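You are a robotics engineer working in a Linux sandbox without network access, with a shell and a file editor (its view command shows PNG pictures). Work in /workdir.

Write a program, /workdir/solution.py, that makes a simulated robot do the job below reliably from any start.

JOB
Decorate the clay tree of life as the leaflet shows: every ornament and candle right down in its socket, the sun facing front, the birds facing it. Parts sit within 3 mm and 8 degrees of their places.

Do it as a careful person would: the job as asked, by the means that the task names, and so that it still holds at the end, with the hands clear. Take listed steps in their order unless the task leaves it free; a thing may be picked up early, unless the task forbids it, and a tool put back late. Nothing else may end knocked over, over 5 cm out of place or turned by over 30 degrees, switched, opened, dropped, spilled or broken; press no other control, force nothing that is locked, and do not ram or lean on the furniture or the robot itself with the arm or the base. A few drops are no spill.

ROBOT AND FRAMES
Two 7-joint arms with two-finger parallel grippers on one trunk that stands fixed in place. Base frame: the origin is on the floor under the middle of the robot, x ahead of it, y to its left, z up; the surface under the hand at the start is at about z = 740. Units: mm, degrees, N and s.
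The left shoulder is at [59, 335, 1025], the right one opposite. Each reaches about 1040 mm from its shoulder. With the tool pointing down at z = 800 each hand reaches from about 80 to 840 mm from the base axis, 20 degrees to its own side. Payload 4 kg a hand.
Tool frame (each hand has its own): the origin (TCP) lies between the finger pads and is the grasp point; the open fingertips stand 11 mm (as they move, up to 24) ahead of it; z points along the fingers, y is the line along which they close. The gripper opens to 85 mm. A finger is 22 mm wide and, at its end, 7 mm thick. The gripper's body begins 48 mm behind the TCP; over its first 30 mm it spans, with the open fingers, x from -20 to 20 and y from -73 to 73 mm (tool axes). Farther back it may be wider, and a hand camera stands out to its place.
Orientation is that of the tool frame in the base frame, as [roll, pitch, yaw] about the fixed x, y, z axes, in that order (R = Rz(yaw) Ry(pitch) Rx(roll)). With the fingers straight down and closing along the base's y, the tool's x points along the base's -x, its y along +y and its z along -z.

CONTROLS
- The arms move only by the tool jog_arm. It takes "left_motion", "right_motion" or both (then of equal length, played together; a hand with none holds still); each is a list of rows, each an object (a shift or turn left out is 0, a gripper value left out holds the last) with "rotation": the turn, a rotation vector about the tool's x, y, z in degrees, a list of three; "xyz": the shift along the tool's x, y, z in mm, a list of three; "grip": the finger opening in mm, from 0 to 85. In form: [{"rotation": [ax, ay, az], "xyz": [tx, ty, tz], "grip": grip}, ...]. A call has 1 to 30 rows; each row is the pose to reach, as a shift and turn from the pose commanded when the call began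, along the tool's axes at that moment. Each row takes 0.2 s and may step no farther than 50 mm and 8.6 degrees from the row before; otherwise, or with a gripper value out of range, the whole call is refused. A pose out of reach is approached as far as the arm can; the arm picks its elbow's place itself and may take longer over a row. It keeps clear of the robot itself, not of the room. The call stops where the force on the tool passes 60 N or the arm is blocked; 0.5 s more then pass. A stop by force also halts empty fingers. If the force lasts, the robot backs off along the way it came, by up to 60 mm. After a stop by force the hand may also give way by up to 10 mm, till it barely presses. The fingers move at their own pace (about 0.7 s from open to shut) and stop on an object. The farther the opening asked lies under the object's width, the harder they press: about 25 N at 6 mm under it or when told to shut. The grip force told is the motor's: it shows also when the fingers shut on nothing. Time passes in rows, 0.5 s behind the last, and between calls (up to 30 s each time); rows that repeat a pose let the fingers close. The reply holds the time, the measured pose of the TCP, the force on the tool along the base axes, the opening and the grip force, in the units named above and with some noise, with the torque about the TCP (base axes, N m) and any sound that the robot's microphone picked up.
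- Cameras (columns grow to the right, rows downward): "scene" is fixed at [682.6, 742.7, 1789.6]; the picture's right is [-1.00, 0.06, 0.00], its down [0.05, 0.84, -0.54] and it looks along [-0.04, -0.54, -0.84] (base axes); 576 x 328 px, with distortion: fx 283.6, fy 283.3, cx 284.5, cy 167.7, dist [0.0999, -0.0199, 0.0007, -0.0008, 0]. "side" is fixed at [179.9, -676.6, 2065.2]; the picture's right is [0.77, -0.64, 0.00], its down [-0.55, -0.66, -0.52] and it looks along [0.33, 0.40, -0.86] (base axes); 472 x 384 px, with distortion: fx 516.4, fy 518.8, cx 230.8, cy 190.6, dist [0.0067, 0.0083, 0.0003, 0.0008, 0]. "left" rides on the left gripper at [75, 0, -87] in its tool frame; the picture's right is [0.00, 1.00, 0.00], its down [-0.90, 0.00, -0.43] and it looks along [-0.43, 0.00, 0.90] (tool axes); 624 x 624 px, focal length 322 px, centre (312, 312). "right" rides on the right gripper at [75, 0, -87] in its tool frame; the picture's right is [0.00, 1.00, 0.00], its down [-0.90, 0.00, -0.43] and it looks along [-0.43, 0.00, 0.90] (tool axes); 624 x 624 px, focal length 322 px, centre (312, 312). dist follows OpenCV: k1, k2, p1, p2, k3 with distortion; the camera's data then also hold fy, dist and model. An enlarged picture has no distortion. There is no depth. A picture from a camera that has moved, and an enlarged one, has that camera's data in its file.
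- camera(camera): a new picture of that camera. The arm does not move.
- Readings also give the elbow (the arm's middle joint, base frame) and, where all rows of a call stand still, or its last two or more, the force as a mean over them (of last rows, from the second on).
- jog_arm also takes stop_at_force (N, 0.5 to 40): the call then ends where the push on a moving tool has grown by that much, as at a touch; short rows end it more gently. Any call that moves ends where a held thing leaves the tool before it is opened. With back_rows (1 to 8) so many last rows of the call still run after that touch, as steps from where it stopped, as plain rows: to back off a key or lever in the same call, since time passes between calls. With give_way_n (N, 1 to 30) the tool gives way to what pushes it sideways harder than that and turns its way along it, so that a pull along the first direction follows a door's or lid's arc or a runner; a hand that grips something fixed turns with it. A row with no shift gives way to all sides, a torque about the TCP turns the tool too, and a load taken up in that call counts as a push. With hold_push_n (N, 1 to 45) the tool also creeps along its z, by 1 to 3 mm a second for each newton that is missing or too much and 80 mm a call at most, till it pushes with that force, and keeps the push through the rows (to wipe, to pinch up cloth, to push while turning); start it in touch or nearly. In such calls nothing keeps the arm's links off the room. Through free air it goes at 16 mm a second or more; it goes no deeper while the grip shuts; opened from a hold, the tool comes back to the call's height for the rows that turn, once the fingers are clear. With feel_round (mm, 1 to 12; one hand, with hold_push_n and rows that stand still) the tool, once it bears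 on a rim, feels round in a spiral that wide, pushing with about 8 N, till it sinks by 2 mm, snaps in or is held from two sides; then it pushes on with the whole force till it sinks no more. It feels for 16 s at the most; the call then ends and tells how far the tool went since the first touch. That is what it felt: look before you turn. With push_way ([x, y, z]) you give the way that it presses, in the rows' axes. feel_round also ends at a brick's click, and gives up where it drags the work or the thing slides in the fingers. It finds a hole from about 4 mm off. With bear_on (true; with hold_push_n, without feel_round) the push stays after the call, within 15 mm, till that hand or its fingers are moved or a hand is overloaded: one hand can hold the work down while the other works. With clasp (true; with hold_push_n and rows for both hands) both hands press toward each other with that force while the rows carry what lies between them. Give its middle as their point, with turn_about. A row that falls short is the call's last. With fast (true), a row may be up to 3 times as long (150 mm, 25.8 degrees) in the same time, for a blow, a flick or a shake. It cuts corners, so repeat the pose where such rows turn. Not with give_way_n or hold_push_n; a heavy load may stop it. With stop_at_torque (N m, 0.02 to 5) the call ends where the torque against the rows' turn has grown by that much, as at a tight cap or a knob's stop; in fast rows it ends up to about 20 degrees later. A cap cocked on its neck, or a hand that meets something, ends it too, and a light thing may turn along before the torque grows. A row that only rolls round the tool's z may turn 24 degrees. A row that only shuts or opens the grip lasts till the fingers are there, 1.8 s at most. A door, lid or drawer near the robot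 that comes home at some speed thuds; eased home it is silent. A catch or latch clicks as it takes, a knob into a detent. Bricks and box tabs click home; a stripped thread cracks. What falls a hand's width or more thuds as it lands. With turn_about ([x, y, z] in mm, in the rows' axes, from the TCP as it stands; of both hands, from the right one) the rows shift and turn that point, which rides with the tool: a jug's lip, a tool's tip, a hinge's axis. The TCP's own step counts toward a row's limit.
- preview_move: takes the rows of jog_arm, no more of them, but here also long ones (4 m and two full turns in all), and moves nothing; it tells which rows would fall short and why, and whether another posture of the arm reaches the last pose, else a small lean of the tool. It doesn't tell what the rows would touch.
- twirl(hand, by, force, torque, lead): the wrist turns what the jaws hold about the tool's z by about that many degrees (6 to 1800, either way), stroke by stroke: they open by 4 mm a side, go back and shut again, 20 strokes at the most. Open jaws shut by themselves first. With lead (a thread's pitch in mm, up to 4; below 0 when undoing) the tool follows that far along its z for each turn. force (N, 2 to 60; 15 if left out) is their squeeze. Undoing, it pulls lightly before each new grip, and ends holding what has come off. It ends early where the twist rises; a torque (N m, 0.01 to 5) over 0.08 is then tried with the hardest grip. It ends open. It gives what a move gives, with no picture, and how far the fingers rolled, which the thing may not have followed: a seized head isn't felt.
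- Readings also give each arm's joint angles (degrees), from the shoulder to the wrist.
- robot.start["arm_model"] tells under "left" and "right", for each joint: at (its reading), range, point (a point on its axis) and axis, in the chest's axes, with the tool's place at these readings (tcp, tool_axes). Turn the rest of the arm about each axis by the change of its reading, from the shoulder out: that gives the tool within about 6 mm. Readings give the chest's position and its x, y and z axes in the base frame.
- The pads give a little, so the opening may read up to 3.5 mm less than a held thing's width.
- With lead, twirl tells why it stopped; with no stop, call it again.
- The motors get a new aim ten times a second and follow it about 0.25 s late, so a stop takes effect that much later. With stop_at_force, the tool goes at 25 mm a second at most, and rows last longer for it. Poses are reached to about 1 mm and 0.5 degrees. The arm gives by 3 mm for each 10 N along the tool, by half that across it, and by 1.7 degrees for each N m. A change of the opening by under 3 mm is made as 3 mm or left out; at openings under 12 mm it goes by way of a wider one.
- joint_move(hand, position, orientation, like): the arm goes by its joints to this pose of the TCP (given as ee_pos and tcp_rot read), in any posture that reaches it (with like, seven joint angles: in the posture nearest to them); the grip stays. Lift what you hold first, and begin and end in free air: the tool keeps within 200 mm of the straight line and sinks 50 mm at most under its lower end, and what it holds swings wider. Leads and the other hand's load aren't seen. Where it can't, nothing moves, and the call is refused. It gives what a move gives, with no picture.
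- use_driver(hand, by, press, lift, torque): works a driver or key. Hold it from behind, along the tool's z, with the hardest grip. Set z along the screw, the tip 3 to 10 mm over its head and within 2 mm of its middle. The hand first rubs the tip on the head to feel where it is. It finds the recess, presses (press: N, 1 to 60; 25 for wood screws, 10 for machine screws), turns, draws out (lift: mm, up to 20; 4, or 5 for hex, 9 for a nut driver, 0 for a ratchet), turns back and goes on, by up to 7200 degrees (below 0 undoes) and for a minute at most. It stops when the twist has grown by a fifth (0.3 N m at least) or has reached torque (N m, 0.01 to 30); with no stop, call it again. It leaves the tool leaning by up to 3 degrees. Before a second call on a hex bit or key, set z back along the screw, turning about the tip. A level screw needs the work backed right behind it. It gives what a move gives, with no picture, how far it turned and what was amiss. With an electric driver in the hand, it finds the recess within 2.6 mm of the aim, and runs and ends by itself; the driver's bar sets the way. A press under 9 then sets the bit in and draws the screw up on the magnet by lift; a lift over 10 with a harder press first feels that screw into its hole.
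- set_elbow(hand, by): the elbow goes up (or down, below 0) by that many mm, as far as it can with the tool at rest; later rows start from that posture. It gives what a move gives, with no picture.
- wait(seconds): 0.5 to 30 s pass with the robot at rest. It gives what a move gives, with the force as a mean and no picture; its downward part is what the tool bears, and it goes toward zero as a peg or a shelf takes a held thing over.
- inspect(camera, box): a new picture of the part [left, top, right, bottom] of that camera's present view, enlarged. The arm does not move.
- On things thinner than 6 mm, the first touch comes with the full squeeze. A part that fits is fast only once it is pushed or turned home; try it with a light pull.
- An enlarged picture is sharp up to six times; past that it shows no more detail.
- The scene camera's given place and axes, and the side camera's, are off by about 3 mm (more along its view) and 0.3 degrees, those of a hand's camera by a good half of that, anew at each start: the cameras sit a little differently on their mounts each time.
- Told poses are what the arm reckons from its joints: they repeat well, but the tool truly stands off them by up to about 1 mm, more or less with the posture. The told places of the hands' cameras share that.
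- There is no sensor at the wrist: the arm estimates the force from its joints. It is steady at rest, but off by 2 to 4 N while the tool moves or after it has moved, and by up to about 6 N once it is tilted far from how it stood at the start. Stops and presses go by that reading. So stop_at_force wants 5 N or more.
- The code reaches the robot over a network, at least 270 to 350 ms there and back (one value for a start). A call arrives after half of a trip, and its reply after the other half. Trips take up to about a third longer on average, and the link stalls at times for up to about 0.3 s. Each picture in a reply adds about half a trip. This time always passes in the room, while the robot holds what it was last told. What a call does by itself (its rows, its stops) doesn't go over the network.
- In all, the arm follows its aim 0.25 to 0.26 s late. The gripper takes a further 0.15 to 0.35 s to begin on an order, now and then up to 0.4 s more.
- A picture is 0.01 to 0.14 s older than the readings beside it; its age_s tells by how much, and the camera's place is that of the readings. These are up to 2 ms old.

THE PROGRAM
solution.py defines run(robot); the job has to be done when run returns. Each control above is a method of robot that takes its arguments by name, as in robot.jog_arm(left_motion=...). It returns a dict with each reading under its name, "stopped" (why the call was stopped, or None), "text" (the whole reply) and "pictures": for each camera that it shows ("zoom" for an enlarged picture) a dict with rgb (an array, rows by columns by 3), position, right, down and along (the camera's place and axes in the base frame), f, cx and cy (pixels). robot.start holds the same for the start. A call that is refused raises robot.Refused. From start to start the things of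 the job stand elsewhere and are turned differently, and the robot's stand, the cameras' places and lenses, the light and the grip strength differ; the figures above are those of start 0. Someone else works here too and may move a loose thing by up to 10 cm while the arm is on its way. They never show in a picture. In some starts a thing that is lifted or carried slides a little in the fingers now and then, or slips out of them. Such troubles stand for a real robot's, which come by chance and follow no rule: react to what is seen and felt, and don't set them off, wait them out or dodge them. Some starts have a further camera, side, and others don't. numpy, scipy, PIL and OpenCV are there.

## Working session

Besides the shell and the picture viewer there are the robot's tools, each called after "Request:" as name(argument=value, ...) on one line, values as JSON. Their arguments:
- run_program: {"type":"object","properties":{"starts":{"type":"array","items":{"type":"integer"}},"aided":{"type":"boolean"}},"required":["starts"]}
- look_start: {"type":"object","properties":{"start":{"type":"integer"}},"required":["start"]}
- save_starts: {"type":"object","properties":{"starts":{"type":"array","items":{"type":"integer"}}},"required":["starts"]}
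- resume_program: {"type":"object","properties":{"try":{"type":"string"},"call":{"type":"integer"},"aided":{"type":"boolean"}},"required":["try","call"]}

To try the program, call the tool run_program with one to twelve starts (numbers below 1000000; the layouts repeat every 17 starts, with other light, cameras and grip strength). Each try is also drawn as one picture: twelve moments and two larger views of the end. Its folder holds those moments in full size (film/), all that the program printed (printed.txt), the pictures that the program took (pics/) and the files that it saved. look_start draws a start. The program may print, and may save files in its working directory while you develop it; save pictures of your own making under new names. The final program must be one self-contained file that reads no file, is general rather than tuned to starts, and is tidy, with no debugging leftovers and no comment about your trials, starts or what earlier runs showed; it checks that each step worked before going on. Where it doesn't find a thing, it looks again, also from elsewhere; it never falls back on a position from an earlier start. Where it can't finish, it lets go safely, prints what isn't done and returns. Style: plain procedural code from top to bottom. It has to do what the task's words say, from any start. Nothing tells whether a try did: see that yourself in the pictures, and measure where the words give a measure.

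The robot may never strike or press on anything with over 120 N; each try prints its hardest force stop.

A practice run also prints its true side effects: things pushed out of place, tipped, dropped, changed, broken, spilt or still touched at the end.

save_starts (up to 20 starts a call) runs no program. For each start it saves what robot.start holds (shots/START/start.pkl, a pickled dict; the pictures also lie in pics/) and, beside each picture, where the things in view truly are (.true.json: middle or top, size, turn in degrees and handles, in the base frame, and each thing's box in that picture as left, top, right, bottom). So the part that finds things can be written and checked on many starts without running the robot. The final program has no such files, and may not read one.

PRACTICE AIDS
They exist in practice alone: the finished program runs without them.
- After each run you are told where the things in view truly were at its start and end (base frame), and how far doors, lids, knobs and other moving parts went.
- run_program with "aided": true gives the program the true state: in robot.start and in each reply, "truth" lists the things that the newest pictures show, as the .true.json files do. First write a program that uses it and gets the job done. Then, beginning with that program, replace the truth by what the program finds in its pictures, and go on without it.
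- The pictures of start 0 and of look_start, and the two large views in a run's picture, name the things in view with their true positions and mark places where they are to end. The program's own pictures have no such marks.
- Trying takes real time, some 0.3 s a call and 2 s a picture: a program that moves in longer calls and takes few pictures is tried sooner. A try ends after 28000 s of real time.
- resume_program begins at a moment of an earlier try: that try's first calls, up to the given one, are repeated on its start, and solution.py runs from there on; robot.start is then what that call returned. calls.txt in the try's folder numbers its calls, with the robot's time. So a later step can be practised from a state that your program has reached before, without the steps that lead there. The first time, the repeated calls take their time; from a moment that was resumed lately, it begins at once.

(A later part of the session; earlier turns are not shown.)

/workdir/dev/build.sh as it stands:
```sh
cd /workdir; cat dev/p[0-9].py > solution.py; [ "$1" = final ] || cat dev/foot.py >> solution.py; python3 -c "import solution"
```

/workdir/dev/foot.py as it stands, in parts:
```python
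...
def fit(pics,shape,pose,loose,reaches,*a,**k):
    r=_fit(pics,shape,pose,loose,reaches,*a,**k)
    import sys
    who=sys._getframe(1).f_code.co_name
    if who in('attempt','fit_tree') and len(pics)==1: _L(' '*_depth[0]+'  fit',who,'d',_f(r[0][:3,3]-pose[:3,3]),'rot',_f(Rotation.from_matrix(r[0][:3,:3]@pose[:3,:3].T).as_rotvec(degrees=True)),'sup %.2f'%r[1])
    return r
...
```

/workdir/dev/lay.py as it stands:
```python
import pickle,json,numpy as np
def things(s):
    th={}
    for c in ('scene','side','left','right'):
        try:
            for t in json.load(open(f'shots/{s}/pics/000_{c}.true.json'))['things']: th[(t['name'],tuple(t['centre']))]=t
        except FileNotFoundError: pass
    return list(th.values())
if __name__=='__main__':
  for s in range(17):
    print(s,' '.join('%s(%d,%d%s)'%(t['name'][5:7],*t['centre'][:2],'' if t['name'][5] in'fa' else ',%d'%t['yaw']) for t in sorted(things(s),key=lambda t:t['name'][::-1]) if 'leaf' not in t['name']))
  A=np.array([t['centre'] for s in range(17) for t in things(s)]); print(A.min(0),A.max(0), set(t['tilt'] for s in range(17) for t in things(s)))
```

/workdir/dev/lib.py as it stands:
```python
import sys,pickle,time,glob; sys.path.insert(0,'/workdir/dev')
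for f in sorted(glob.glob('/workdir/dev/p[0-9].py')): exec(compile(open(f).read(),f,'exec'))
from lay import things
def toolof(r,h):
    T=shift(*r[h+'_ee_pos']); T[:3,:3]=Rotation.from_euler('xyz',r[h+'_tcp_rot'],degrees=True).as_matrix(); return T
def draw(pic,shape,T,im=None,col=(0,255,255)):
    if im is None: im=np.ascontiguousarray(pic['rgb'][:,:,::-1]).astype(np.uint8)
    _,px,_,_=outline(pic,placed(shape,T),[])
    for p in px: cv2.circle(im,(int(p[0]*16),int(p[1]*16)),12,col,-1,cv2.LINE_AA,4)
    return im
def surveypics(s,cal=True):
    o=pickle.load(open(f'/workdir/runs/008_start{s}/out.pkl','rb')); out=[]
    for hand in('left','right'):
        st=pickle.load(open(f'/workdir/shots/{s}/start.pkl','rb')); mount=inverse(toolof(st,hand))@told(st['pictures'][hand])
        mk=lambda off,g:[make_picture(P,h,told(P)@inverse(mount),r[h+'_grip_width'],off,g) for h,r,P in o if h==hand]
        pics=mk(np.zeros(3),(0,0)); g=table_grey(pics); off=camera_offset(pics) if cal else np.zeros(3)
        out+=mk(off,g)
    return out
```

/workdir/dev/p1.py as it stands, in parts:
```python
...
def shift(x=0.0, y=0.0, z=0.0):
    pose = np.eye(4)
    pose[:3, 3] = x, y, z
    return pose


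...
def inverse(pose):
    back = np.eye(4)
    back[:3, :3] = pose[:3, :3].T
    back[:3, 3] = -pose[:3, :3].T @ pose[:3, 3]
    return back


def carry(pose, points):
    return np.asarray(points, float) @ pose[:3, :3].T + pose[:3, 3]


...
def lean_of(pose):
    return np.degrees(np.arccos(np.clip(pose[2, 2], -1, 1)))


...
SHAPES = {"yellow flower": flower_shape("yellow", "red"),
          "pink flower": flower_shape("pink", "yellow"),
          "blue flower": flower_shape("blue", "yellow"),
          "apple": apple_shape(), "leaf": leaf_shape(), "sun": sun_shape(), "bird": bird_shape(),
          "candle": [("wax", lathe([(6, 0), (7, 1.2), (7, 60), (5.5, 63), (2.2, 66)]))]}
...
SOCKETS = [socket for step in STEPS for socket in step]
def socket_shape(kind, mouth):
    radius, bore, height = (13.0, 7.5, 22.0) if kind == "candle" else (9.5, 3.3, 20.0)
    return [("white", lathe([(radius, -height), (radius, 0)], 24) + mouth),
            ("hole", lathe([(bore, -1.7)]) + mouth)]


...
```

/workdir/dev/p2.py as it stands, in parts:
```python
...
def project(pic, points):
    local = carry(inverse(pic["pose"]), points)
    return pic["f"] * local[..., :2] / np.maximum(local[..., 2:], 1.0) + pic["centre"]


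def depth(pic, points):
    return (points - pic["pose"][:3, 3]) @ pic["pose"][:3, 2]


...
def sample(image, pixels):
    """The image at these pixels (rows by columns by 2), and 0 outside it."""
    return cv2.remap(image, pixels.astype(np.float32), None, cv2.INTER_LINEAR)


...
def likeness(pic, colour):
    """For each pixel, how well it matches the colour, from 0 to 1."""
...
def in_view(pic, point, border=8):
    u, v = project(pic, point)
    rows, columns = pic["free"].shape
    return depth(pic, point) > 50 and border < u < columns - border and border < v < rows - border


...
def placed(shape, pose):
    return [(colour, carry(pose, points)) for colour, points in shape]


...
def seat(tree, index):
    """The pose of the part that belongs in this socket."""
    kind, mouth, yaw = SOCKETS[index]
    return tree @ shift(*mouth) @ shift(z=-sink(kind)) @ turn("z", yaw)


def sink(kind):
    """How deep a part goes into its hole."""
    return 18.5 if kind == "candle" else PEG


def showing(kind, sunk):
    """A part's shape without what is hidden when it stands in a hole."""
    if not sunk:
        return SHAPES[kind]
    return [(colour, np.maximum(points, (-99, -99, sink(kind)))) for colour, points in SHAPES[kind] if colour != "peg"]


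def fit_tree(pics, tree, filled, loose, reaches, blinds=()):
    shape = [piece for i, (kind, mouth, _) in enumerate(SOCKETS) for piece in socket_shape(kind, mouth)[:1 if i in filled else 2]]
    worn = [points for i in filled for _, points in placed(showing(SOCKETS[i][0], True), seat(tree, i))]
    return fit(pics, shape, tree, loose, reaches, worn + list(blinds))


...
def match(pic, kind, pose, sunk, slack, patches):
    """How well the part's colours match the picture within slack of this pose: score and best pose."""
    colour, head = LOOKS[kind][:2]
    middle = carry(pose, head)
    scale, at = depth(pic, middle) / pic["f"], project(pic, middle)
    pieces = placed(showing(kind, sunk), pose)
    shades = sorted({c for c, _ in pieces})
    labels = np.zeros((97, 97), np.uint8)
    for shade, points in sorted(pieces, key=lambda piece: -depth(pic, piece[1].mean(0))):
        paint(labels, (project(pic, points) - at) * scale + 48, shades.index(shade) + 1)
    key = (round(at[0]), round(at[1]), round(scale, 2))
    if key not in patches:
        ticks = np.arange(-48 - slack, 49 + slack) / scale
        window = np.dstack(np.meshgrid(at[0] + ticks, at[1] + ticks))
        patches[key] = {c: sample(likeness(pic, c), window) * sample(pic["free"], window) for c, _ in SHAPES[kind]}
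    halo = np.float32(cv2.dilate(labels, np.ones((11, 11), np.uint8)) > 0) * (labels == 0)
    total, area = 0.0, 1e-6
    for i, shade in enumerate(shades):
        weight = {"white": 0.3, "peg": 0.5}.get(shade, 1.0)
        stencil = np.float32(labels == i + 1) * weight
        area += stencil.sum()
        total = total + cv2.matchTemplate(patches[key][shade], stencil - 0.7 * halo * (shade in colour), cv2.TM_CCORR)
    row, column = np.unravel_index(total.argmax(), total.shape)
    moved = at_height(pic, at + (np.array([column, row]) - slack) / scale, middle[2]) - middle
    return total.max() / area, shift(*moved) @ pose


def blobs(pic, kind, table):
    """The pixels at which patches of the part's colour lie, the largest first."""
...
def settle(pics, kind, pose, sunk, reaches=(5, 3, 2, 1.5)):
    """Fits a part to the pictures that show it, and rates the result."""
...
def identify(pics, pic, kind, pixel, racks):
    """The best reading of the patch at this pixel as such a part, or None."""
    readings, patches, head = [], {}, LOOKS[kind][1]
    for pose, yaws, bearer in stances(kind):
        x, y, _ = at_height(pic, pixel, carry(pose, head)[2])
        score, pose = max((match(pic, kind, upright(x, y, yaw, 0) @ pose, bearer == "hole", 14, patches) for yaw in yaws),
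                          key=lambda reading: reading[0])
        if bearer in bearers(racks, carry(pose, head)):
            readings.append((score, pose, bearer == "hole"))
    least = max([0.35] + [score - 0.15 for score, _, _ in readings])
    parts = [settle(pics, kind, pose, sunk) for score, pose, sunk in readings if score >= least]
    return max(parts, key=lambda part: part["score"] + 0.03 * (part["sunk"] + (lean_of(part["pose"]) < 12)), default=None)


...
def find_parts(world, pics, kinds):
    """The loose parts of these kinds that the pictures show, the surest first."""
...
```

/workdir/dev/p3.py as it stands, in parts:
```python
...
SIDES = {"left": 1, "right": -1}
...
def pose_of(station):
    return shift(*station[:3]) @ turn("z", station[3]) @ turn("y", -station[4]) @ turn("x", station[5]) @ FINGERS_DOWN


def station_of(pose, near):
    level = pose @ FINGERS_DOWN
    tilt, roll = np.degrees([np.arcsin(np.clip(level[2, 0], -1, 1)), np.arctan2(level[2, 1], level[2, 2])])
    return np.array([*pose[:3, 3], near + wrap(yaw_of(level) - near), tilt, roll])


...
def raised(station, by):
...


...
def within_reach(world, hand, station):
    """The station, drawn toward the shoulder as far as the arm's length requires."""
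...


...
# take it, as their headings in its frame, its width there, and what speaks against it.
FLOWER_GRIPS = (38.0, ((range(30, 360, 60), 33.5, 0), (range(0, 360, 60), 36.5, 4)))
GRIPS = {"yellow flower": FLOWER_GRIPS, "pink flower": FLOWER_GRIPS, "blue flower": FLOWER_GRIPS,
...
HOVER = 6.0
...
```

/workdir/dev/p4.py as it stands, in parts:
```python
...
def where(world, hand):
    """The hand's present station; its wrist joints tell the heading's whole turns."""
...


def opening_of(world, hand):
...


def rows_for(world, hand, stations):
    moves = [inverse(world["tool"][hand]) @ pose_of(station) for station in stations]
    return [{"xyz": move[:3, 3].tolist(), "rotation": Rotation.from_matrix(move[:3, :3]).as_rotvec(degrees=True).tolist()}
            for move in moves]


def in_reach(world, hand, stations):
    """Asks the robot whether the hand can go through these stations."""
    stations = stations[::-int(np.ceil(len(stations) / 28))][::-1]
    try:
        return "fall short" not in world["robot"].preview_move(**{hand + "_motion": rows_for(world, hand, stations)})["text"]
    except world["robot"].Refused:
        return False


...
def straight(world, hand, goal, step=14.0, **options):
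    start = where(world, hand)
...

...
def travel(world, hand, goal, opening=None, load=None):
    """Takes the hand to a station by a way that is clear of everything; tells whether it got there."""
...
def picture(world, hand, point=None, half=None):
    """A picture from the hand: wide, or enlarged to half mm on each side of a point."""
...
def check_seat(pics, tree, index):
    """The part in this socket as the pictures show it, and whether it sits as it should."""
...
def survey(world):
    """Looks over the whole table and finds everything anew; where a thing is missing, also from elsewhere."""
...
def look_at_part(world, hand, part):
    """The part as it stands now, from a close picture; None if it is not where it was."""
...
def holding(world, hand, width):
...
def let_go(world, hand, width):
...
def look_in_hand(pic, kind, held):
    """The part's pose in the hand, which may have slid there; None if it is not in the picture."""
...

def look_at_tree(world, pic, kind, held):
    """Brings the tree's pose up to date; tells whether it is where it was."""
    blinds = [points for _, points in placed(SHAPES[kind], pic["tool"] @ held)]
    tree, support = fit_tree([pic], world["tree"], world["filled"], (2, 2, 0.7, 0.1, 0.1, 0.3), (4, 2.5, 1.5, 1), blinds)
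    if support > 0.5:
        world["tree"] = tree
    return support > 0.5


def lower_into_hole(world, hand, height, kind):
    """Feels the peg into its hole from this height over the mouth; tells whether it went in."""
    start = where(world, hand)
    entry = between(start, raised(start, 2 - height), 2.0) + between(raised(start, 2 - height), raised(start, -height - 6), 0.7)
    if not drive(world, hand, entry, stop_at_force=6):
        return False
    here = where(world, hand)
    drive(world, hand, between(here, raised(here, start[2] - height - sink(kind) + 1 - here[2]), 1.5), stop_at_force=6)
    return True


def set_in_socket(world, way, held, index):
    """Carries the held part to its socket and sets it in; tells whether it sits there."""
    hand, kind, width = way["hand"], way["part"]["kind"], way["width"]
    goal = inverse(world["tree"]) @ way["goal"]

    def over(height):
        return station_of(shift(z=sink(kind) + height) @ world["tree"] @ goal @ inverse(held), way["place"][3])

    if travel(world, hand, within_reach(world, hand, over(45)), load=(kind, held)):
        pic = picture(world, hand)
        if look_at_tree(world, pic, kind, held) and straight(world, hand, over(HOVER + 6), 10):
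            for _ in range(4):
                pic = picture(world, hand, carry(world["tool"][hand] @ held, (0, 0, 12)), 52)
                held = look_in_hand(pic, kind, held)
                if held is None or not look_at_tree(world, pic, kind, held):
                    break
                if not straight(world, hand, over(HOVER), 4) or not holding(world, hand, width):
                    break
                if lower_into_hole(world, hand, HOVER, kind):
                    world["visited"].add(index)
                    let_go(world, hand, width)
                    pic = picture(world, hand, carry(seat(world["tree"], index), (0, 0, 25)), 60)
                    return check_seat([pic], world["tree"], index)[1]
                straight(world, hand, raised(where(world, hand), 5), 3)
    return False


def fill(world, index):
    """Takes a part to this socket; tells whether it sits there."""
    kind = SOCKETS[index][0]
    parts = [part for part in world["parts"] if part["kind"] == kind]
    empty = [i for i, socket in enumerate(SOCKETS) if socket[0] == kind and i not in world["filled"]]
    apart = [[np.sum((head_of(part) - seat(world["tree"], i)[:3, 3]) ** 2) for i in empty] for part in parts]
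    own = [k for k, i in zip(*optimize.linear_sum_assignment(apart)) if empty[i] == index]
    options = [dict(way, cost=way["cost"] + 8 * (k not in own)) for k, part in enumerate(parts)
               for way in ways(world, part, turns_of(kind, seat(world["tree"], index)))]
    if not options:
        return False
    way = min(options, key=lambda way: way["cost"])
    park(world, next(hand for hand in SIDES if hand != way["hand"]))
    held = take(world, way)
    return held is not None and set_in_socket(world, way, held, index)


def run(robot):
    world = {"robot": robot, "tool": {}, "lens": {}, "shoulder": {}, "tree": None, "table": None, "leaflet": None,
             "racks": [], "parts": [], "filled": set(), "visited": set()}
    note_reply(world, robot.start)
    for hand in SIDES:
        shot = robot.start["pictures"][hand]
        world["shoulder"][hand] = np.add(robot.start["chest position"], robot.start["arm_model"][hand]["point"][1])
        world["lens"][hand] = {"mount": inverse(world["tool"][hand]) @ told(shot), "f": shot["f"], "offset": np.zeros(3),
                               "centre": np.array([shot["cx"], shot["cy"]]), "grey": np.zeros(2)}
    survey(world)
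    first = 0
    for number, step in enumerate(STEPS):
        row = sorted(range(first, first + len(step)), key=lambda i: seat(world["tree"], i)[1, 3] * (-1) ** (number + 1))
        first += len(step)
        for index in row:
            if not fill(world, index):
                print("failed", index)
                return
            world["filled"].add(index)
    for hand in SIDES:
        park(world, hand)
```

```bash
cd /workdir; cat >> dev/lib.py <<'E'
def lp(run,n):
    d=glob.glob('/workdir/runs/%03d_*'%run)[0] if isinstance(run,int) else '/workdir/runs/'+run
    p=pickle.load(open(d+'/p%03d.pkl'%n,'rb')); p['rgb']=p['rgb'].astype(np.float32); p['free']=p['free'].astype(np.float32); p['maps']={}
    if n<8:
        w=pickle.load(open(sorted(glob.glob(d+'/world*.pkl'),key=lambda f:int(f.split('world')[1][:-4]))[0],'rb')); l=w['lens'][p['hand']]; p['world']=w
        p.update(pose=shift(*(p['tool'][:3,:3]@l['offset']))@p['pose'],grey=l['grey'])
    return p
def bgr(p): return np.ascontiguousarray(p['rgb'][:,:,::-1]).astype(np.uint8)
def sheet(I,cols=4,s=.75,name='dev/a.png'):
    I=list(I)+[np.zeros_like(I[0])]*(-len(I)%cols)
    cv2.imwrite(name,cv2.resize(np.vstack([np.hstack(I[i:i+cols]) for i in range(0,len(I),cols)]),None,fx=s,fy=s,interpolation=cv2.INTER_AREA))
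np.set_printoptions(suppress=True,precision=2,linewidth=200)
E
python3 - <<'E'
import sys; sys.path.insert(0,'dev')
from lib import *
pics=[lp(9,i) for i in range(8)]; w=pics[0]['world']
T=w['racks'][0]@shift(70,-70,22-18.5); print(T[:3,3])
p=settle(pics,'candle',T,True); print(p['score'],p['support'],p['pose'][:3,3])
I=[]
for pic in pics[:4]:
    c=project(pic,carry(T,(0,0,40)))
    if not in_view(pic,carry(T,(0,0,40))): continue
    print([ (b.round(), ) for b in blobs(pic,'candle',w['table']) if np.linalg.norm(b-c)<40],c, match(pic,'candle',T,True,3,{})[0], [pic['maps']['ratios'][tuple(project(pic,carry(T,(0,0,z))).round().astype(int)[::-1])] for z in (25,40,55,63)])
    for im in (bgr(pic),cv2.cvtColor(np.uint8(255*likeness(pic,'wax')),8),cv2.cvtColor(np.uint8(255*likeness(pic,'pale wax')),8)):
        I.append(cv2.resize(cv2.getRectSubPix(im,(120,120),tuple(map(float,c))),None,fx=2,fy=2))
sheet(I,6,1)
E
```

```text
[732.27 470.47 743.51]
0.5887264733964747 0.9636363636363636 [733.49 468.06 743.49]
[] [157.66 501.63] 0.09727859 [array([ 0.23, -0.44], dtype=float32), array([ 0.15, -0.32], dtype=float32), array([ 0.08, -0.22], dtype=float32), array([ 0.12, -0.39], dtype=float32)]
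[(array([353., 399.]),)] [354.86 387.24] 0.50570494 [array([ 0.21, -0.38], dtype=float32), array([ 0.13, -0.32], dtype=float32), array([ 0.08, -0.22], dtype=float32), array([ 0.06, -0.2 ], dtype=float32)]
```

```bash
cd /workdir; python3 - <<'E'
p=open('dev/p2.py').read()
p=p.replace('''    return depth(pic, point) > 50 and border < u < columns - border and border < v < rows - border
''','''    return (depth(pic, point) > 50 and border < u < columns - border and border < v < rows - border
            and pic["free"][int(v), int(u)] > 0)
''')
p=p.replace('''        patches[key] = {c: sample(likeness(pic, c), window) * sample(pic["free"], window) for c, _ in SHAPES[kind]}''',
'''        free = sample(pic["free"], window)
        patches[key] = {c: sample(likeness(pic, c), window) * free + 0.4 * (1 - free) for c, _ in SHAPES[kind]}''')
p=p.replace('''part["score"] + 0.03 * (part["sunk"] + (lean_of(part["pose"]) < 12))''','''part["score"] + 0.06 * part["sunk"] + 0.03 * (lean_of(part["pose"]) < 12)''')
open('dev/p2.py','w').write(p)
p=open('dev/p4.py').read()
a=p.index('def rows_for'); b=p.index('def in_reach')
p=p[:a]+'''def rows_for(world, hand, stations):
    """The stations as rows; a turn of more than half a circle keeps its sense."""
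    rows, last = [], np.zeros(3)
    for station in stations:
        move = inverse(world["tool"][hand]) @ pose_of(station)
        short = Rotation.from_matrix(move[:3, :3]).as_rotvec(degrees=True)
        last = min(short, short * (1 - 360 / max(np.linalg.norm(short), 1e-9)), key=lambda spin: np.linalg.norm(spin - last))
        rows.append({"xyz": move[:3, 3].tolist(), "rotation": last.tolist()})
    return rows


'''+p[b:]
open('dev/p4.py','w').write(p)
E
python3 - <<'E'
import sys; sys.path.insert(0,'dev')
from lib import *
pics=[lp(9,i) for i in range(8)]; w=pics[0]['world']
for p in find_parts(w,pics,['candle']): print(p['score'],p['sunk'],p['pose'][:3,3])
E
sh dev/build.sh
```

```text
0.7526664577779316 True [ 821.23 -244.78  743.41]
0.7442644536495209 True [733.61 467.89 743.5 ]
```

Request:
run_program(starts=[0], aided=true)

```text
start 0: the program ran to its end; ended at 102 s after 56 calls; force stops 0; side effects: none; picture: runs/010_start0/film.png
truly, at the start (base frame, mm): clay tree middle [651.0, 103.0, 832.0], turned -44.0 degrees; clay apple middle [485.0, 453.0, 764.0], turned -21.0 degrees; clay apple middle [598.0, -143.0, 764.0], turned -3.0 degrees; clay flower middle [584.0, 569.0, 762.0], turned -52.0 degrees; clay flower middle [540.0, -322.0, 762.0], turned 21.0 degrees; clay leaf middle [595.0, 332.0, 776.0], turned -90.0 degrees; clay leaf middle [710.0, -136.0, 776.0], turned -108.0 degrees; clay flower middle [522.0, 353.0, 762.0], turned -91.0 degrees; clay flower middle [748.0, -370.0, 762.0], turned -39.0 degrees; clay flower middle [896.0, 263.0, 762.0], turned -53.0 degrees; clay flower middle [489.0, -243.0, 762.0], turned -51.0 degrees; clay leaf middle [665.0, 400.0, 776.0], turned -90.0 degrees; clay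 leaf middle [843.0, -180.0, 776.0], turned -108.0 degrees; clay sun middle [735.0, 400.0, 778.0], turned -90.0 degrees; clay bird middle [665.0, 469.0, 773.0], turned -90.0 degrees; clay bird middle [756.0, -222.0, 773.0], turned -108.0 degrees
truly, at the end (base frame, mm): clay tree middle [651.0, 103.0, 832.0], turned -44.0 degrees; clay apple middle [485.0, 453.0, 764.0], turned -21.0 degrees; clay apple middle [598.0, -143.0, 764.0], turned -3.0 degrees; clay flower middle [584.0, 569.0, 762.0], turned -52.0 degrees; clay flower middle [540.0, -322.0, 762.0], turned 21.0 degrees; clay leaf middle [494.0, 162.0, 814.0], turned 136.0 degrees; clay leaf middle [710.0, -136.0, 776.0], turned -108.0 degrees; clay flower middle [522.0, 353.0, 762.0], turned -91.0 degrees; clay flower middle [748.0, -370.0, 762.0], turned -39.0 degrees; clay flower middle [896.0, 263.0, 762.0], turned -53.0 degrees; clay flower middle [489.0, -243.0, 762.0], turned -51.0 degrees; clay leaf middle [665.0, 400.0, 776.0], turned -90.0 degrees; clay leaf middle [843.0, -180.0, 776.0], turned -108.0 degrees; clay sun middle [735.0, 400.0, 778.0], turned -90.0 degrees; clay bird middle [665.0, 469.0, 773.0], turned -90.0 degrees; clay bird middle [756.0, -222.0, 773.0], turned -108.0 degrees
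failed 2
```

```bash
cd /workdir; tail -n +32 runs/010_start0/log.txt | cut -c1-200 | head -70
```

```text
    bird T(755.5 -222.3 746.0 y-109.3 l0.2) sunk1 sc0.73
> fill  4
 > take  way(left leaf w7 c2.0 pick[594.8 337.8 799.7 266.0 22.1 -0.1] place[497.8 157.8 837.9 136.6 22.0 -0.0])
  travel  left [596.8 364.1 864.6 266.0 22.1 -0.1] 21.00 -> True
  look_at_part  left leaf T(594.3 332.3 746.3 y85.9 l0.1) sunk1 sc0.85 -> leaf T(595.4 331.9 746.2 y88.0 l0.1) sunk1 sc0.83
    #36 t63 jog 1 [595.3 337.6 799.9] F [1.0 0.4 -0.2] w 6.8 gf 25.2 
 take -> T(14.9 -0.0 51.9 y-0.2 l157.9)
 > set_in_socket  way(left leaf w7 c2.0 pick[594.8 337.8 799.7 266.0 22.1 -0.1] place[497.8 157.8 837.9 136.6 22.0 -0.0]) T(14.9 -0.0 51.9 y-0.2 l157.9) 4
  travel  left [498.0 157.6 899.1 136.4 22.1 0.1] -> True
     fit fit_tree d [-0.1 -0.4 -0.3] rot [-0.0 0.0 0.0] sup 0.88
  look_at_tree  pic9 leaf T(14.9 -0.0 51.9 y-0.2 l157.9) -> True
     fit attempt d [0.0 0.1 -0.6] rot [0.0 -0.1 -0.1] sup 0.98
  look_in_hand pic10 leaf T(14.9 -0.0 51.9 y-0.2 l157.9) -> T(15.1 -0.2 52.5 y-0.1 l157.8)
     fit fit_tree d [-0.9 -0.6 -0.6] rot [-0.0 0.0 -0.3] sup 0.75
  look_at_tree  pic10 leaf T(15.1 -0.2 52.5 y-0.1 l157.8) -> True
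     #45 t81 jog 14 [498.1 158.5 848.0] F [-0.8 -0.3 -0.2] w 6.8 gf 24.8 
     #46 t83 jog 6 [498.7 158.0 838.9] F [-0.9 0.6 -0.4] w 6.8 gf 24.8 
  lower_into_hole  left 6.00 leaf -> True
    #47 t85 jog 1 [498.7 158.0 839.0] F [-0.7 0.7 -0.1] w 20.8 gf 0.1 
  check_seat (pic11) T(649.4 102.0 739.5 y-43.7 l0.0) 4 -> (leaf T(493.7 160.9 783.3 y-43.9 l0.7) sunk1 sc0.87, True)
 set_in_socket -> True
fill -> True
> fill  2
 > take  way(left yellow flower w34 c2.1 pick[583.8 563.6 790.5 97.9 22.2 -0.2] place[533.1 116.4 839.1 46.3 22.0 -0.0])
  travel  left [587.1 537.4 855.3 97.9 22.2 -0.2] 47.50 -> True
  look_at_part  left yellow flower T(583.2 568.7 740.0 y7.8 l0.3) sunk0 sc0.89 -> yellow flower T(583.6 567.9 740.2 y7.6 l1.5) sunk0 sc0.79
    #54 t98 jog 1 [584.9 563.5 790.3] F [-2.9 -1.9 1.2] w 36.4 gf 24.0 
    #55 t100 jog 1 [584.9 563.5 790.3] F [-2.6 -1.8 0.8] w 47.6 gf 0.0 
 take -> None
fill -> False
cpu 12
```

```bash
cd /workdir; cat > dev/v.py <<'E'
from lib import *
# v.py run n1 n2 ... : raw pictures with the tree's sockets drawn
run=sys.argv[1]; run=int(run) if run.isdigit() else run; I=[]
for n in map(int,sys.argv[2:]):
    p=lp(run,n); w=p['world']; im=bgr(p)
    if w['tree'] is not None: draw(p,[q for kd,m,_ in SOCKETS for q in socket_shape(kd,m)],w['tree'],im)
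    cv2.putText(im,str(n),(5,25),0,.8,(255,255,255),2); I.append(im)
sheet(I,min(len(I),3 if len(I)<7 else 4),1 if len(I)<4 else .7)
E
python3 dev/v.py 10 9 10 11
```

```text
(no output)
```

View /workdir/dev/a.png

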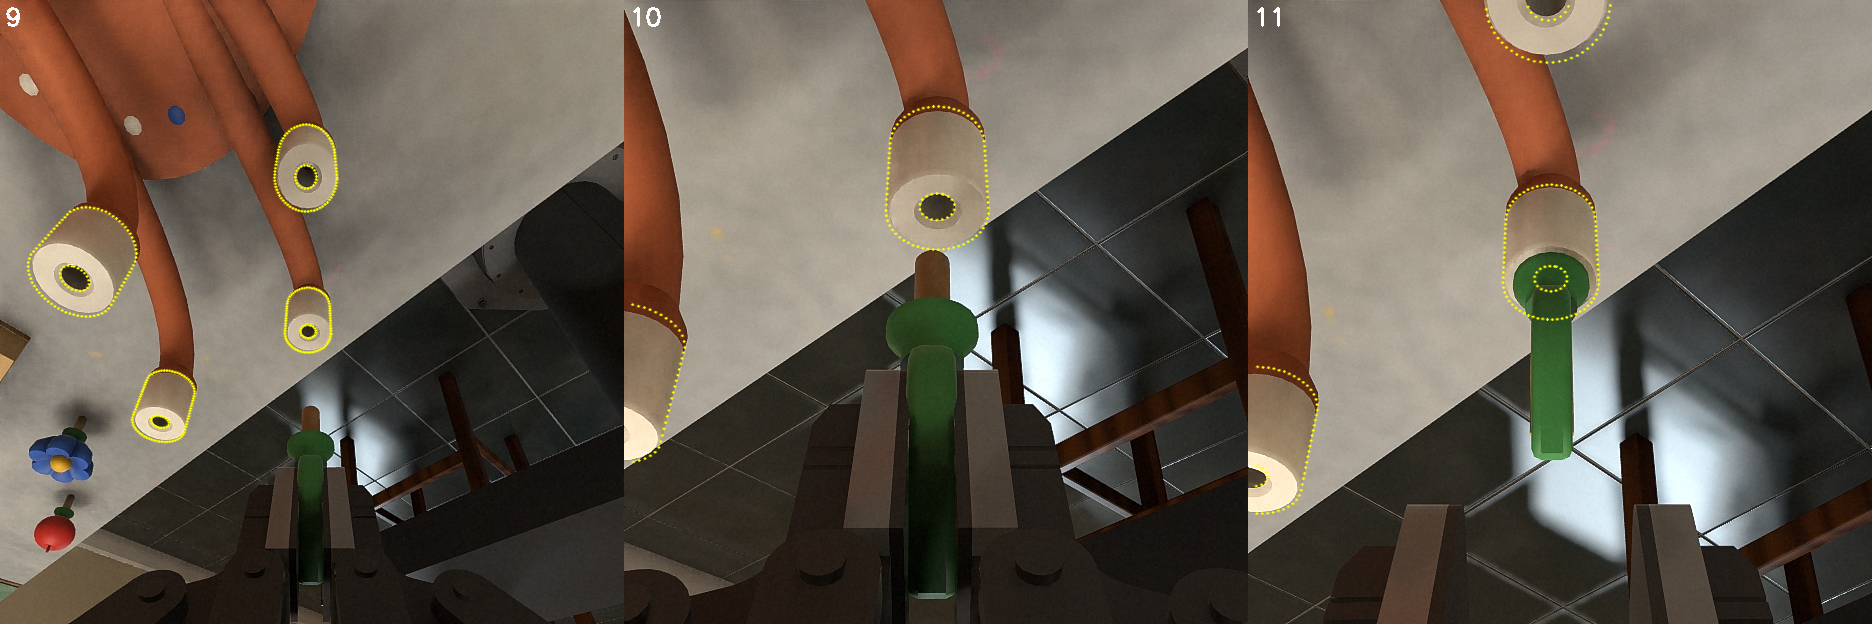

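```bash
cd /workdir; python3 - <<'E'
p=open('dev/p3.py').read()
p=p.replace("FLOWER_GRIPS = (38.0, ((range(30, 360, 60), 33.5, 0), (range(0, 360, 60), 36.5, 4)))","FLOWER_GRIPS = (38.0, ((range(0, 360, 20), 36.5, 0),))")
open('dev/p3.py','w').write(p)
p=open('dev/p1.py').read()
p=p.replace("(9.5, 3.3, 20.0)","(9.3, 3.3, 18.5)")
open('dev/p1.py','w').write(p)
p=open('dev/p2.py').read()
p=p.replace("def fit_tree(pics, tree, filled, loose, reaches, blinds=()):","def fit_tree(pics, tree, filled, loose, reaches, blinds=(), pivot=None):").replace("worn + list(blinds))","worn + list(blinds), pivot=pivot)")
open('dev/p2.py','w').write(p)
p=open('dev/p4.py').read()
a=p.index('def look_at_tree'); b=p.index('def lower_into_hole')
p=p[:a]+'''def look_at_tree(world, pic, tree, index, load, loose):
    """The tree's pose as this picture shows it, true at the socket; None if it is not where it was."""
    blinds = [points for _, points in placed(SHAPES[load[0]], pic["tool"] @ load[1])]
    tree, support = fit_tree([pic], tree, world["filled"], loose, (4, 2.5, 1.5, 1), blinds, SOCKETS[index][1])
    return tree if support > 0.45 else None


'''+p[b:]
a=p.index('def set_in_socket'); b=p.index('def fill')
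p=p[:a]+'''def set_in_socket(world, way, held, index):
    """Carries the held part to its socket and sets it in; tells whether it sits there."""
    hand, kind, width, tree = way["hand"], way["part"]["kind"], way["width"], world["tree"]
    goal = inverse(tree) @ way["goal"]

    def over(height):
        return station_of(shift(z=sink(kind) + height) @ tree @ goal @ inverse(held), way["place"][3])

    if not travel(world, hand, within_reach(world, hand, over(45)), load=(kind, held)):
        return False
    tree = look_at_tree(world, picture(world, hand), tree, index, (kind, held), (2, 2, 1, 0.15, 0.15, 0.5))
    if tree is None or not straight(world, hand, over(HOVER + 6), 10):
        return False
    for _ in range(4):
        pic = picture(world, hand, carry(world["tool"][hand] @ held, (0, 0, 8)), 48)
        held = look_in_hand(pic, kind, held)
        if held is None:
            break
        tree = look_at_tree(world, pic, tree, index, (kind, held), (0.6, 0.6, 0.2, 0.05, 0.05, 0.1))
        if tree is None or not straight(world, hand, over(HOVER), 4) or not holding(world, hand, width):
            break
        if lower_into_hole(world, hand, HOVER, kind):
            world["visited"].add(index)
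            let_go(world, hand, width)
            pic = picture(world, hand, carry(seat(tree, index), (0, 0, 25)), 60)
            return check_seat([pic], tree, index)[1]
        straight(world, hand, raised(where(world, hand), 5), 3)
    return False


'''+p[b:]
p=p.replace('''                print("failed", index)
                return
''','''                print("failed", index)
                if any(opening_of(world, h) < 40 and world["now"][h + "_grip_force"] > 5 for h in SIDES):
                    return
                survey(world)
                continue
''')
open('dev/p4.py','w').write(p)
E
sh dev/build.sh
```

```text
(no output)
```

Request:
run_program(starts=[0], aided=true)

```text
start 0: the program ran to its end; ended at 744 s after 376 calls; force stops 0; side effects: none; picture: runs/011_start0/film.png
truly, at the start (base frame, mm): clay tree middle [651.0, 103.0, 832.0], turned -44.0 degrees; clay apple middle [485.0, 453.0, 764.0], turned -21.0 degrees; clay apple middle [598.0, -143.0, 764.0], turned -3.0 degrees; clay flower middle [584.0, 569.0, 762.0], turned -52.0 degrees; clay flower middle [540.0, -322.0, 762.0], turned 21.0 degrees; clay leaf middle [595.0, 332.0, 776.0], turned -90.0 degrees; clay leaf middle [710.0, -136.0, 776.0], turned -108.0 degrees; clay flower middle [522.0, 353.0, 762.0], turned -91.0 degrees; clay flower middle [748.0, -370.0, 762.0], turned -39.0 degrees; clay flower middle [896.0, 263.0, 762.0], turned -53.0 degrees; clay flower middle [489.0, -243.0, 762.0], turned -51.0 degrees; clay leaf middle [665.0, 400.0, 776.0], turned -90.0 degrees; clay leaf middle [843.0, -180.0, 776.0], turned -108.0 degrees; clay sun middle [735.0, 400.0, 778.0], turned -90.0 degrees; clay bird middle [665.0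, 469.0, 773.0], turned -90.0 degrees; clay bird middle [756.0, -222.0, 773.0], turned -108.0 degrees
truly, at the end (base frame, mm): clay tree middle [651.0, 103.0, 832.0], turned -44.0 degrees; clay apple middle [583.0, 78.0, 818.0], turned -29.0 degrees; clay apple middle [629.0, 34.0, 818.0], turned -6.0 degrees; clay flower middle [538.0, 120.0, 811.0], turned -43.0 degrees; clay flower middle [674.0, -9.0, 811.0], turned 18.0 degrees; clay leaf middle [494.0, 162.0, 814.0], turned 137.0 degrees; clay leaf middle [718.0, -50.0, 814.0], turned 136.0 degrees; clay flower middle [619.0, 119.0, 871.0], turned -104.0 degrees; clay flower middle [708.0, -350.0, 762.0], turned 165.0 degrees; clay flower middle [571.0, 165.0, 861.0], turned -42.0 degrees; clay flower middle [716.0, 26.0, 861.0], turned -42.0 degrees; clay leaf middle [524.0, 210.0, 854.0], turned -43.0 degrees; clay leaf middle [764.0, -19.0, 854.0], turned -42.0 degrees; clay sun middle [682.0, 135.0, 941.0], turned 137.0 degrees; clay bird middle [632.0, 183.0, 921.0], turned -44.0 degrees; clay bird middle [756.0, -222.0, 773.0], turned -108.0 degrees
failed 7
failed 14
```

```bash
cd /workdir; cat > dev/lg.sh <<'E'
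# compact log
grep -E '> take|attempt|check_seat|!!|False|None|Trace|Error|File|stop|sound|short|cpu|look_at_part' /workdir/runs/$1*/log.txt | sed -E 's/look_at_part.*-> /seen /; s/check_seat.* ([0-9]+) -> /seat \1 /; s/ +/ /g' | cut -c1-${2:-150}
E
sh dev/lg.sh 011
```

```text
survey -> None
 > take way(left leaf w7 c1.9 pick[594.3 337.8 799.6 268.8 22.1 -0.1] place[497.8 157.7 837.4 136.6 22.0 0.0])
 seen leaf T(595.5 331.7 746.1 y90.1 l0.0) sunk1 sc0.82
 fit attempt d [0.2 -0.1 -0.5] rot [0.1 0.2 0.1] sup 1.00
 seat 4 (leaf T(493.8 160.6 784.0 y-43.1 l0.3) sunk1 sc0.87, True)
 > take way(left yellow flower w36 c0.1 pick[580.9 563.8 790.1 67.9 22.2 -0.1] place[536.3 115.4 839.1 76.6 22.0 0.0])
 seen yellow flower T(583.6 568.3 740.2 y7.5 l1.2) sunk0 sc0.80
 fit attempt d [0.0 0.9 -0.3] rot [0.5 -0.1 -0.1] sup 0.89
 seat 2 (yellow flower T(537.1 119.7 790.7 y-43.7 l3.6) sunk1 sc0.83, True)
 > take way(left apple w28 c0.8 pick[483.1 446.9 788.3 81.4 22.0 -0.0] place[581.3 72.5 842.2 76.6 22.0 0.0])
 seen apple T(483.5 452.0 740.0 y5.9 l0.1) sunk0 sc0.93
 fit attempt d [0.3 1.2 -0.7] rot [-0.4 -0.0 -0.8] sup 0.95
 seat 0 (apple T(581.9 77.2 793.9 y-44.5 l0.2) sunk1 sc0.93, True)
 > take way(left apple w28 c0.0 pick[592.8 -144.9 788.1 16.3 22.2 0.1] place[623.9 32.0 842.2 16.6 22.0 0.0])
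 seen apple T(597.0 -143.1 739.8 y0.8 l0.1) sunk0 sc0.94
 fit attempt d [1.2 0.3 -0.4] rot [-0.2 0.4 -0.9] sup 0.98
 seat 1 (apple T(628.2 34.0 793.8 y-44.1 l0.2) sunk1 sc0.94, True)
 > take way(right yellow flower w36 c0.1 pick[541.0 -326.3 790.1 -259.4 21.9 -0.1] place[674.5 -14.0 839.1 -263.4 22.0 0.0])
 seen yellow flower T(540.8 -323.3 740.1 y20.1 l1.2) sunk0 sc0.81
 fit attempt d [-0.2 1.3 0.1] rot [0.7 0.1 -0.6] sup 0.90
 seat 3 (yellow flower T(674.6 -10.9 790.7 y-42.4 l3.4) sunk1 sc0.84, True)
 > take way(right leaf w7 c4.1 pick[709.0 -141.1 799.4 -290.1 22.0 -0.1] place[713.6 -46.6 837.3 -43.4 22.0 -0.0])
 seen leaf T(710.3 -137.0 745.9 y70.9 l0.0) sunk1 sc0.83
 fit attempt d [0.6 -0.9 -1.8] rot [-0.7 -0.2 -0.1] sup 0.98
 seat 5 (leaf T(718.6 -50.3 783.2 y-43.7 l0.4) sunk1 sc0.87, True)
 > take way(right leaf w24 c16.0 pick[837.0 -177.3 798.0 -21.8 31.8 0.0] place[758.9 -24.1 875.9 -313.4 32.0 0.0])
 seen leaf T(843.2 -179.8 746.1 y69.4 l0.5) sunk1 sc0.91
 fit attempt d [-0.5 -0.6 0.7] rot [0.2 -0.4 0.2] sup 0.90
 seat 11 (leaf T(763.6 -20.1 824.9 y-42.5 l0.4) sunk1 sc0.91, True)
 > take way(left pink flower w36 c0.1 pick[483.4 -243.5 790.3 9.2 22.2 -0.1] place[711.4 25.3 889.1 16.6 22.0 0.0])
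 seen pink flower T(488.4 -242.7 740.3 y9.4 l1.0) sunk0 sc0.81
 fit attempt d [0.7 0.1 -0.1] rot [-0.3 -0.8 2.9] sup 0.96
 seat 9 (pink flower T(715.2 26.5 840.5 y-42.4 l3.3) sunk1 sc0.84, True)
 > take way(right blue flower w36 c0.7 pick[742.4 -371.0 790.2 -339.0 22.4 -0.3] place[667.1 67.3 899.1 -283.4 22.0 0.0])
 seen blue flower T(747.5 -370.2 740.3 y20.0 l1.6) sunk0 sc0.84
 take -> None
fill -> False
 seat 0 (apple T(582.5 77.8 793.8 y-39.9 l0.4) sunk1 sc0.94, True)
 seat 1 (apple T(629.1 33.6 793.5 y-43.1 l0.3) sunk1 sc0.92, True)
 seat 2 (yellow flower T(537.8 120.5 789.0 y-43.4 l0.7) sunk1 sc0.93, True)
 seat 3 (yellow flower T(674.6 -8.9 788.0 y-42.6 l0.8) sunk1 sc0.91, True)
 seat 4 (leaf T(493.9 162.4 784.0 y-42.9 l1.2) sunk1 sc0.88, True)
 seat 5 (leaf T(718.3 -50.3 783.6 y-44.4 l0.1) sunk1 sc0.88, True)
 seat 9 (pink flower T(716.8 27.1 837.9 y-42.7 l0.7) sunk1 sc0.91, True)
 seat 11 (leaf T(764.9 -18.3 823.4 y-41.4 l0.3) sunk1 sc0.87, True)
survey -> None
 > take way(left blue flower w36 c0.2 pick[519.3 348.4 790.1 69.4 22.1 0.1] place[616.4 115.0 898.9 56.6 22.0 0.0])
 seen blue flower T(520.5 352.9 740.2 y28.2 l1.4) sunk0 sc0.84
 fit attempt d [0.2 0.7 -0.3] rot [0.3 -0.0 0.8] sup 0.90
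 seat 6 (blue flower T(618.3 118.6 850.4 y-43.5 l3.3) sunk1 sc0.83, True)
 > take way(left pink flower w36 c0.6 pick[887.9 263.1 789.2 8.0 32.6 -0.0] place[564.5 162.5 887.8 16.6 32.0 -0.0])
 seen pink flower T(895.4 263.2 740.2 y7.2 l1.3) sunk0 sc0.82
 fit attempt d [1.0 0.3 -0.8] rot [-0.3 0.7 0.2] sup 0.92
 seat 8 (pink flower T(570.9 164.7 839.6 y-42.6 l2.5) sunk1 sc0.80, True)
 > take way(left leaf w7 c1.6 pick[664.8 405.8 799.5 271.8 22.2 -0.0] place[519.3 213.6 877.2 316.6 22.0 -0.0])
 seen leaf T(665.7 399.8 746.1 y90.2 l0.2) sunk1 sc0.76
 fit attempt d [-0.1 0.0 -0.6] rot [-0.1 0.0 0.0] sup 1.00
 seat 10 (leaf T(523.7 210.1 823.6 y-43.2 l0.7) sunk1 sc0.89, True)
 > take way(left candle w14 c0.1 pick[729.5 464.2 807.0 44.9 21.8 0.0] place[578.5 225.9 934.7 36.6 22.0 -0.0])
 seen candle T(732.9 467.0 743.5 y-5.0 l0.4) sunk1 sc0.79
 fit attempt d [1.6 1.7 0.6] rot [1.0 -0.5 -0.0] sup 0.97
 seat 15 (candle T(582.2 228.9 869.3 y-49.0 l1.1) sunk1 sc0.74, True)
 > take way(left bird w20 c4.2 pick[664.1 473.6 793.4 270.1 22.0 0.1] place[628.3 186.1 941.0 316.6 22.0 -0.0])
 seen bird T(665.9 468.2 746.0 y-89.5 l0.3) sunk1 sc0.64
 fit attempt d [-0.3 -0.1 0.5] rot [-0.8 -0.2 -0.2] sup 0.81
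 seat 13 (bird T(632.4 182.0 893.7 y-43.5 l0.3) sunk1 sc0.64, True)
 > take way(left sun w12 c3.3 pick[734.8 395.2 802.6 90.6 21.9 -0.2] place[677.7 139.5 965.2 316.6 22.0 -0.0])
 seen sun T(734.7 399.5 746.1 y89.4 l0.4) sunk1 sc0.77
 fit attempt d [0.2 0.1 -0.1] rot [0.5 -0.1 -0.6] sup 0.80
 seat 12 (sun T(681.4 135.3 910.0 y-43.1 l1.1) sunk1 sc0.79, True)
fill -> False
 seat 0 (apple T(582.3 77.9 794.5 y-40.2 l0.1) sunk1 sc0.93, True)
 seat 1 (apple T(629.0 33.7 793.4 y-42.6 l0.2) sunk1 sc0.91, True)
 seat 2 (yellow flower T(537.7 120.5 789.0 y-43.3 l0.8) sunk1 sc0.94, True)
 seat 3 (yellow flower T(674.4 -8.9 788.0 y-42.1 l1.0) sunk1 sc0.90, True)
 seat 4 (leaf T(494.1 162.2 784.1 y-42.3 l0.6) sunk1 sc0.89, True)
 seat 5 (leaf T(718.1 -50.3 783.6 y-44.5 l0.1) sunk1 sc0.88, True)
 seat 6 (blue flower T(619.2 119.2 849.2 y-44.1 l1.2) sunk1 sc0.95, True)
 seat 8 (pink flower T(571.2 164.6 839.0 y-41.7 l0.8) sunk1 sc0.93, True)
 seat 9 (pink flower T(717.0 27.1 837.8 y-43.0 l1.1) sunk1 sc0.90, True)
 seat 10 (leaf T(523.3 209.8 824.5 y-44.9 l1.3) sunk1 sc0.88, True)
 seat 11 (leaf T(764.7 -18.5 823.5 y-41.6 l0.3) sunk1 sc0.87, True)
 seat 12 (sun T(682.1 135.6 907.2 y-42.1 l0.4) sunk1 sc0.86, True)
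 seat 13 (bird T(632.2 182.5 893.6 y-43.8 l0.3) sunk1 sc0.62, True)
 seat 15 (candle T(582.1 228.3 867.7 y-46.7 l2.0) sunk1 sc0.80, True)
survey -> None
 > take way(right candle w14 c1.0 pick[814.3 -241.2 805.8 -26.6 31.9 0.0] place[772.9 39.9 933.3 16.5 32.0 0.0])
 seen candle T(821.2 -244.0 743.3 y2.3 l0.1) sunk1 sc0.83
 fit attempt d [1.7 0.2 0.2] rot [-0.1 -0.9 0.1] sup 0.97
 seat 16 (candle T(780.1 41.1 869.0 y-32.5 l2.4) sunk1 sc0.93, True)
cpu 35
```

```bash
cd /workdir; grep -A8 'take  way(right blue' runs/011_start0/log.txt | cut -c1-200; grep -A3 -E 'fit_tree' runs/011_start0/log.txt | grep -E 'fit_tree|jog' | sed -E 's/ +/ /g; s/fit fit_tree//; s/rot.*sup/s/; s/#[0-9]+ t[0-9]+ jog//; s/ w .*//' | paste -sd' ' | fold -w 230 | head -20
```

```text
 > take  way(right blue flower w36 c0.7 pick[742.4 -371.0 790.2 -339.0 22.4 -0.3] place[667.1 67.3 899.1 -283.4 22.0 0.0])
  travel  right [717.4 -380.2 854.9 -339.0 22.4 -0.3] 50.50 -> True
  look_at_part  right blue flower T(747.4 -369.4 740.0 y20.9 l0.5) sunk0 sc0.89 -> blue flower T(747.5 -370.2 740.3 y20.0 l1.6) sunk0 sc0.84
    #188 t378 jog 1 [741.0 -372.1 790.7] F [-0.6 -0.2 2.0] w 27.2 gf 0.0 
    #189 t380 jog 1 [741.0 -372.1 790.7] F [-0.6 -0.2 2.0] w 50.0 gf 0.1 
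 take -> None
fill -> False
> survey 
 travel  right [410.0 -470.0 1070.0 -33.0 10.0 0.0] -> True
  d [0.2 -0.4 0.1] s 0.92   d [-0.1 0.1 0.2] s 0.99   14 [498.6 158.0 848.9] F [-1.1 0.3 0.3]   7 [498.7 157.8 839.0] F [-0.2 0.2 -0.4]   d [-0.6 -0.3 0.7] s 0.93   d [-0.0 0.1 -0.2] s 0.89   14 [536.9 116.1 850.1] F [-1.7 -0.4 0.
4]   7 [536.6 116.1 840.3] F [-1.2 -0.3 0.4]   d [-0.6 -0.5 0.5] s 0.95   d [-0.2 0.1 -0.2] s 0.82   14 [581.0 71.8 852.9] F [-1.8 0.8 -0.8]   6 [581.1 71.9 844.5] F [-1.9 1.4 0.5]   d [-0.8 0.0 0.2] s 0.98   d [0.3 -0.0 -0.1] s 0
.99   14 [623.9 32.4 853.5] F [-1.9 -1.6 -0.3]   6 [624.0 32.2 845.2] F [-1.9 -0.5 1.3]   d [0.6 -1.6 -0.0] s 0.90   d [-0.0 -0.1 0.2] s 0.80   14 [675.0 -14.5 850.1] F [-1.3 0.4 0.5]   6 [675.0 -14.8 841.5] F [-1.6 1.0 0.4]   d [
0.8 0.0 -0.3] s 0.99   d [0.5 -0.0 0.0] s 0.97   14 [714.2 -47.8 850.0] F [1.6 0.2 0.8]   6 [714.0 -47.5 842.2] F [1.6 1.0 1.3]   d [0.3 -0.9 0.0] s 0.93   d [-0.0 -0.1 0.1] s 1.00   14 [758.9 -24.5 886.9] F [-1.6 -1.8 1.2]   7 [7
59.2 -24.4 877.3] F [-1.9 -2.7 2.1]   d [-0.9 -0.6 0.4] s 0.94   d [-0.2 0.3 0.1] s 0.87   14 [712.0 25.2 899.1] F [-1.8 -0.4 0.7]   7 [711.8 25.0 889.9] F [-1.9 -1.1 0.7]   d [-0.7 -0.8 0.4] s 0.93   d [0.1 0.3 -0.1] s 0.88   14 
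[616.6 115.0 909.1] F [-1.6 -0.1 1.2]   7 [616.6 115.0 899.9] F [-1.6 -0.3 1.2]   d [-0.5 -0.1 0.5] s 0.89   d [0.2 0.4 0.1] s 0.91   14 [563.7 162.8 899.3] F [-2.0 -0.8 1.6]   7 [563.5 162.6 890.5] F [-1.2 -0.9 1.4]   d [0.1 0.2 
0.5] s 0.92   d [0.2 0.2 0.1] s 0.91   14 [520.1 213.5 888.2] F [-0.4 -1.1 1.2]   6 [520.1 213.1 878.5] F [0.5 0.0 0.2]   d [-0.4 -0.5 0.4] s 0.90   d [0.6 0.3 -0.1] s 0.68   14 [578.8 226.1 947.0] F [-3.7 -2.4 2.7]   8 [578.7 225
.7 936.1] F [-3.6 -0.4 2.2]   d [0.2 -0.4 0.4] s 0.91   d [0.1 0.2 0.0] s 0.85   14 [628.7 186.1 951.8] F [0.3 -0.5 1.0]   7 [628.6 185.8 941.7] F [0.2 -0.1 0.9]   d [0.1 -0.1 0.5] s 0.84   d [0.1 0.0 0.1] s 0.90   14 [677.6 139.2
 975.7] F [-0.3 -0.3 1.4]   7 [677.8 138.9 966.0] F [-0.3 -0.1 1.2]   d [0.5 -0.5 -0.4] s 0.95   d [0.8 -0.0 -0.1] s 0.66   14 [772.6 38.6 946.4] F [-0.6 -0.2 1.1]   8 [772.6 38.8 935.2] F [-1.0 -1.0 1.1]
```

View /workdir/runs/011_start0/film.png

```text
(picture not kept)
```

```bash
cd /workdir; cat > dev/v2.py <<'E'
from lib import *
import re
def items(run):
    """(kind of picture, n, kind, pose, sunk) from the pictures of a run"""
    d=glob.glob('/workdir/runs/%03d_*'%run)[0]; out=[]
    for l in open(d+'/log.txt'):
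        m=re.match(r' *look_in_hand pic(\d+) (.*?) T',l)
        if m: out.append((int(m[1]),m[2]))
    return out
if __name__=='__main__':
    I=[]
    for n,kind in items(11):
        if kind not in sys.argv[1:]: continue
        pic=lp(11,n-2); w=pic['world']; c=pic['tool'][:3,3]
        part=min(w['parts'],key=lambda p:np.linalg.norm(p['pose'][:2,3]-(c+80*pic['tool'][:3,2])[:2]))
        pose,s=fit([pic],showing(kind,part['sunk']),part['pose'],(5,5,.01,.01,.01,10),(3,2,1,.6))
        im=draw(pic,showing(kind,part['sunk']),pose); c=project(pic,carry(pose,(0,0,28)))
        I.append(cv2.resize(cv2.getRectSubPix(im,(400,400),tuple(map(float,c))),(624,624)))
        pic=lp(11,n); I.append(bgr(pic))
        sys.argv.remove(kind)
    sheet(I[::2]+I[1::2],len(I)//2,.75)
E
python3 dev/v2.py 'pink flower' bird sun candle
```

```text
(no output)
```

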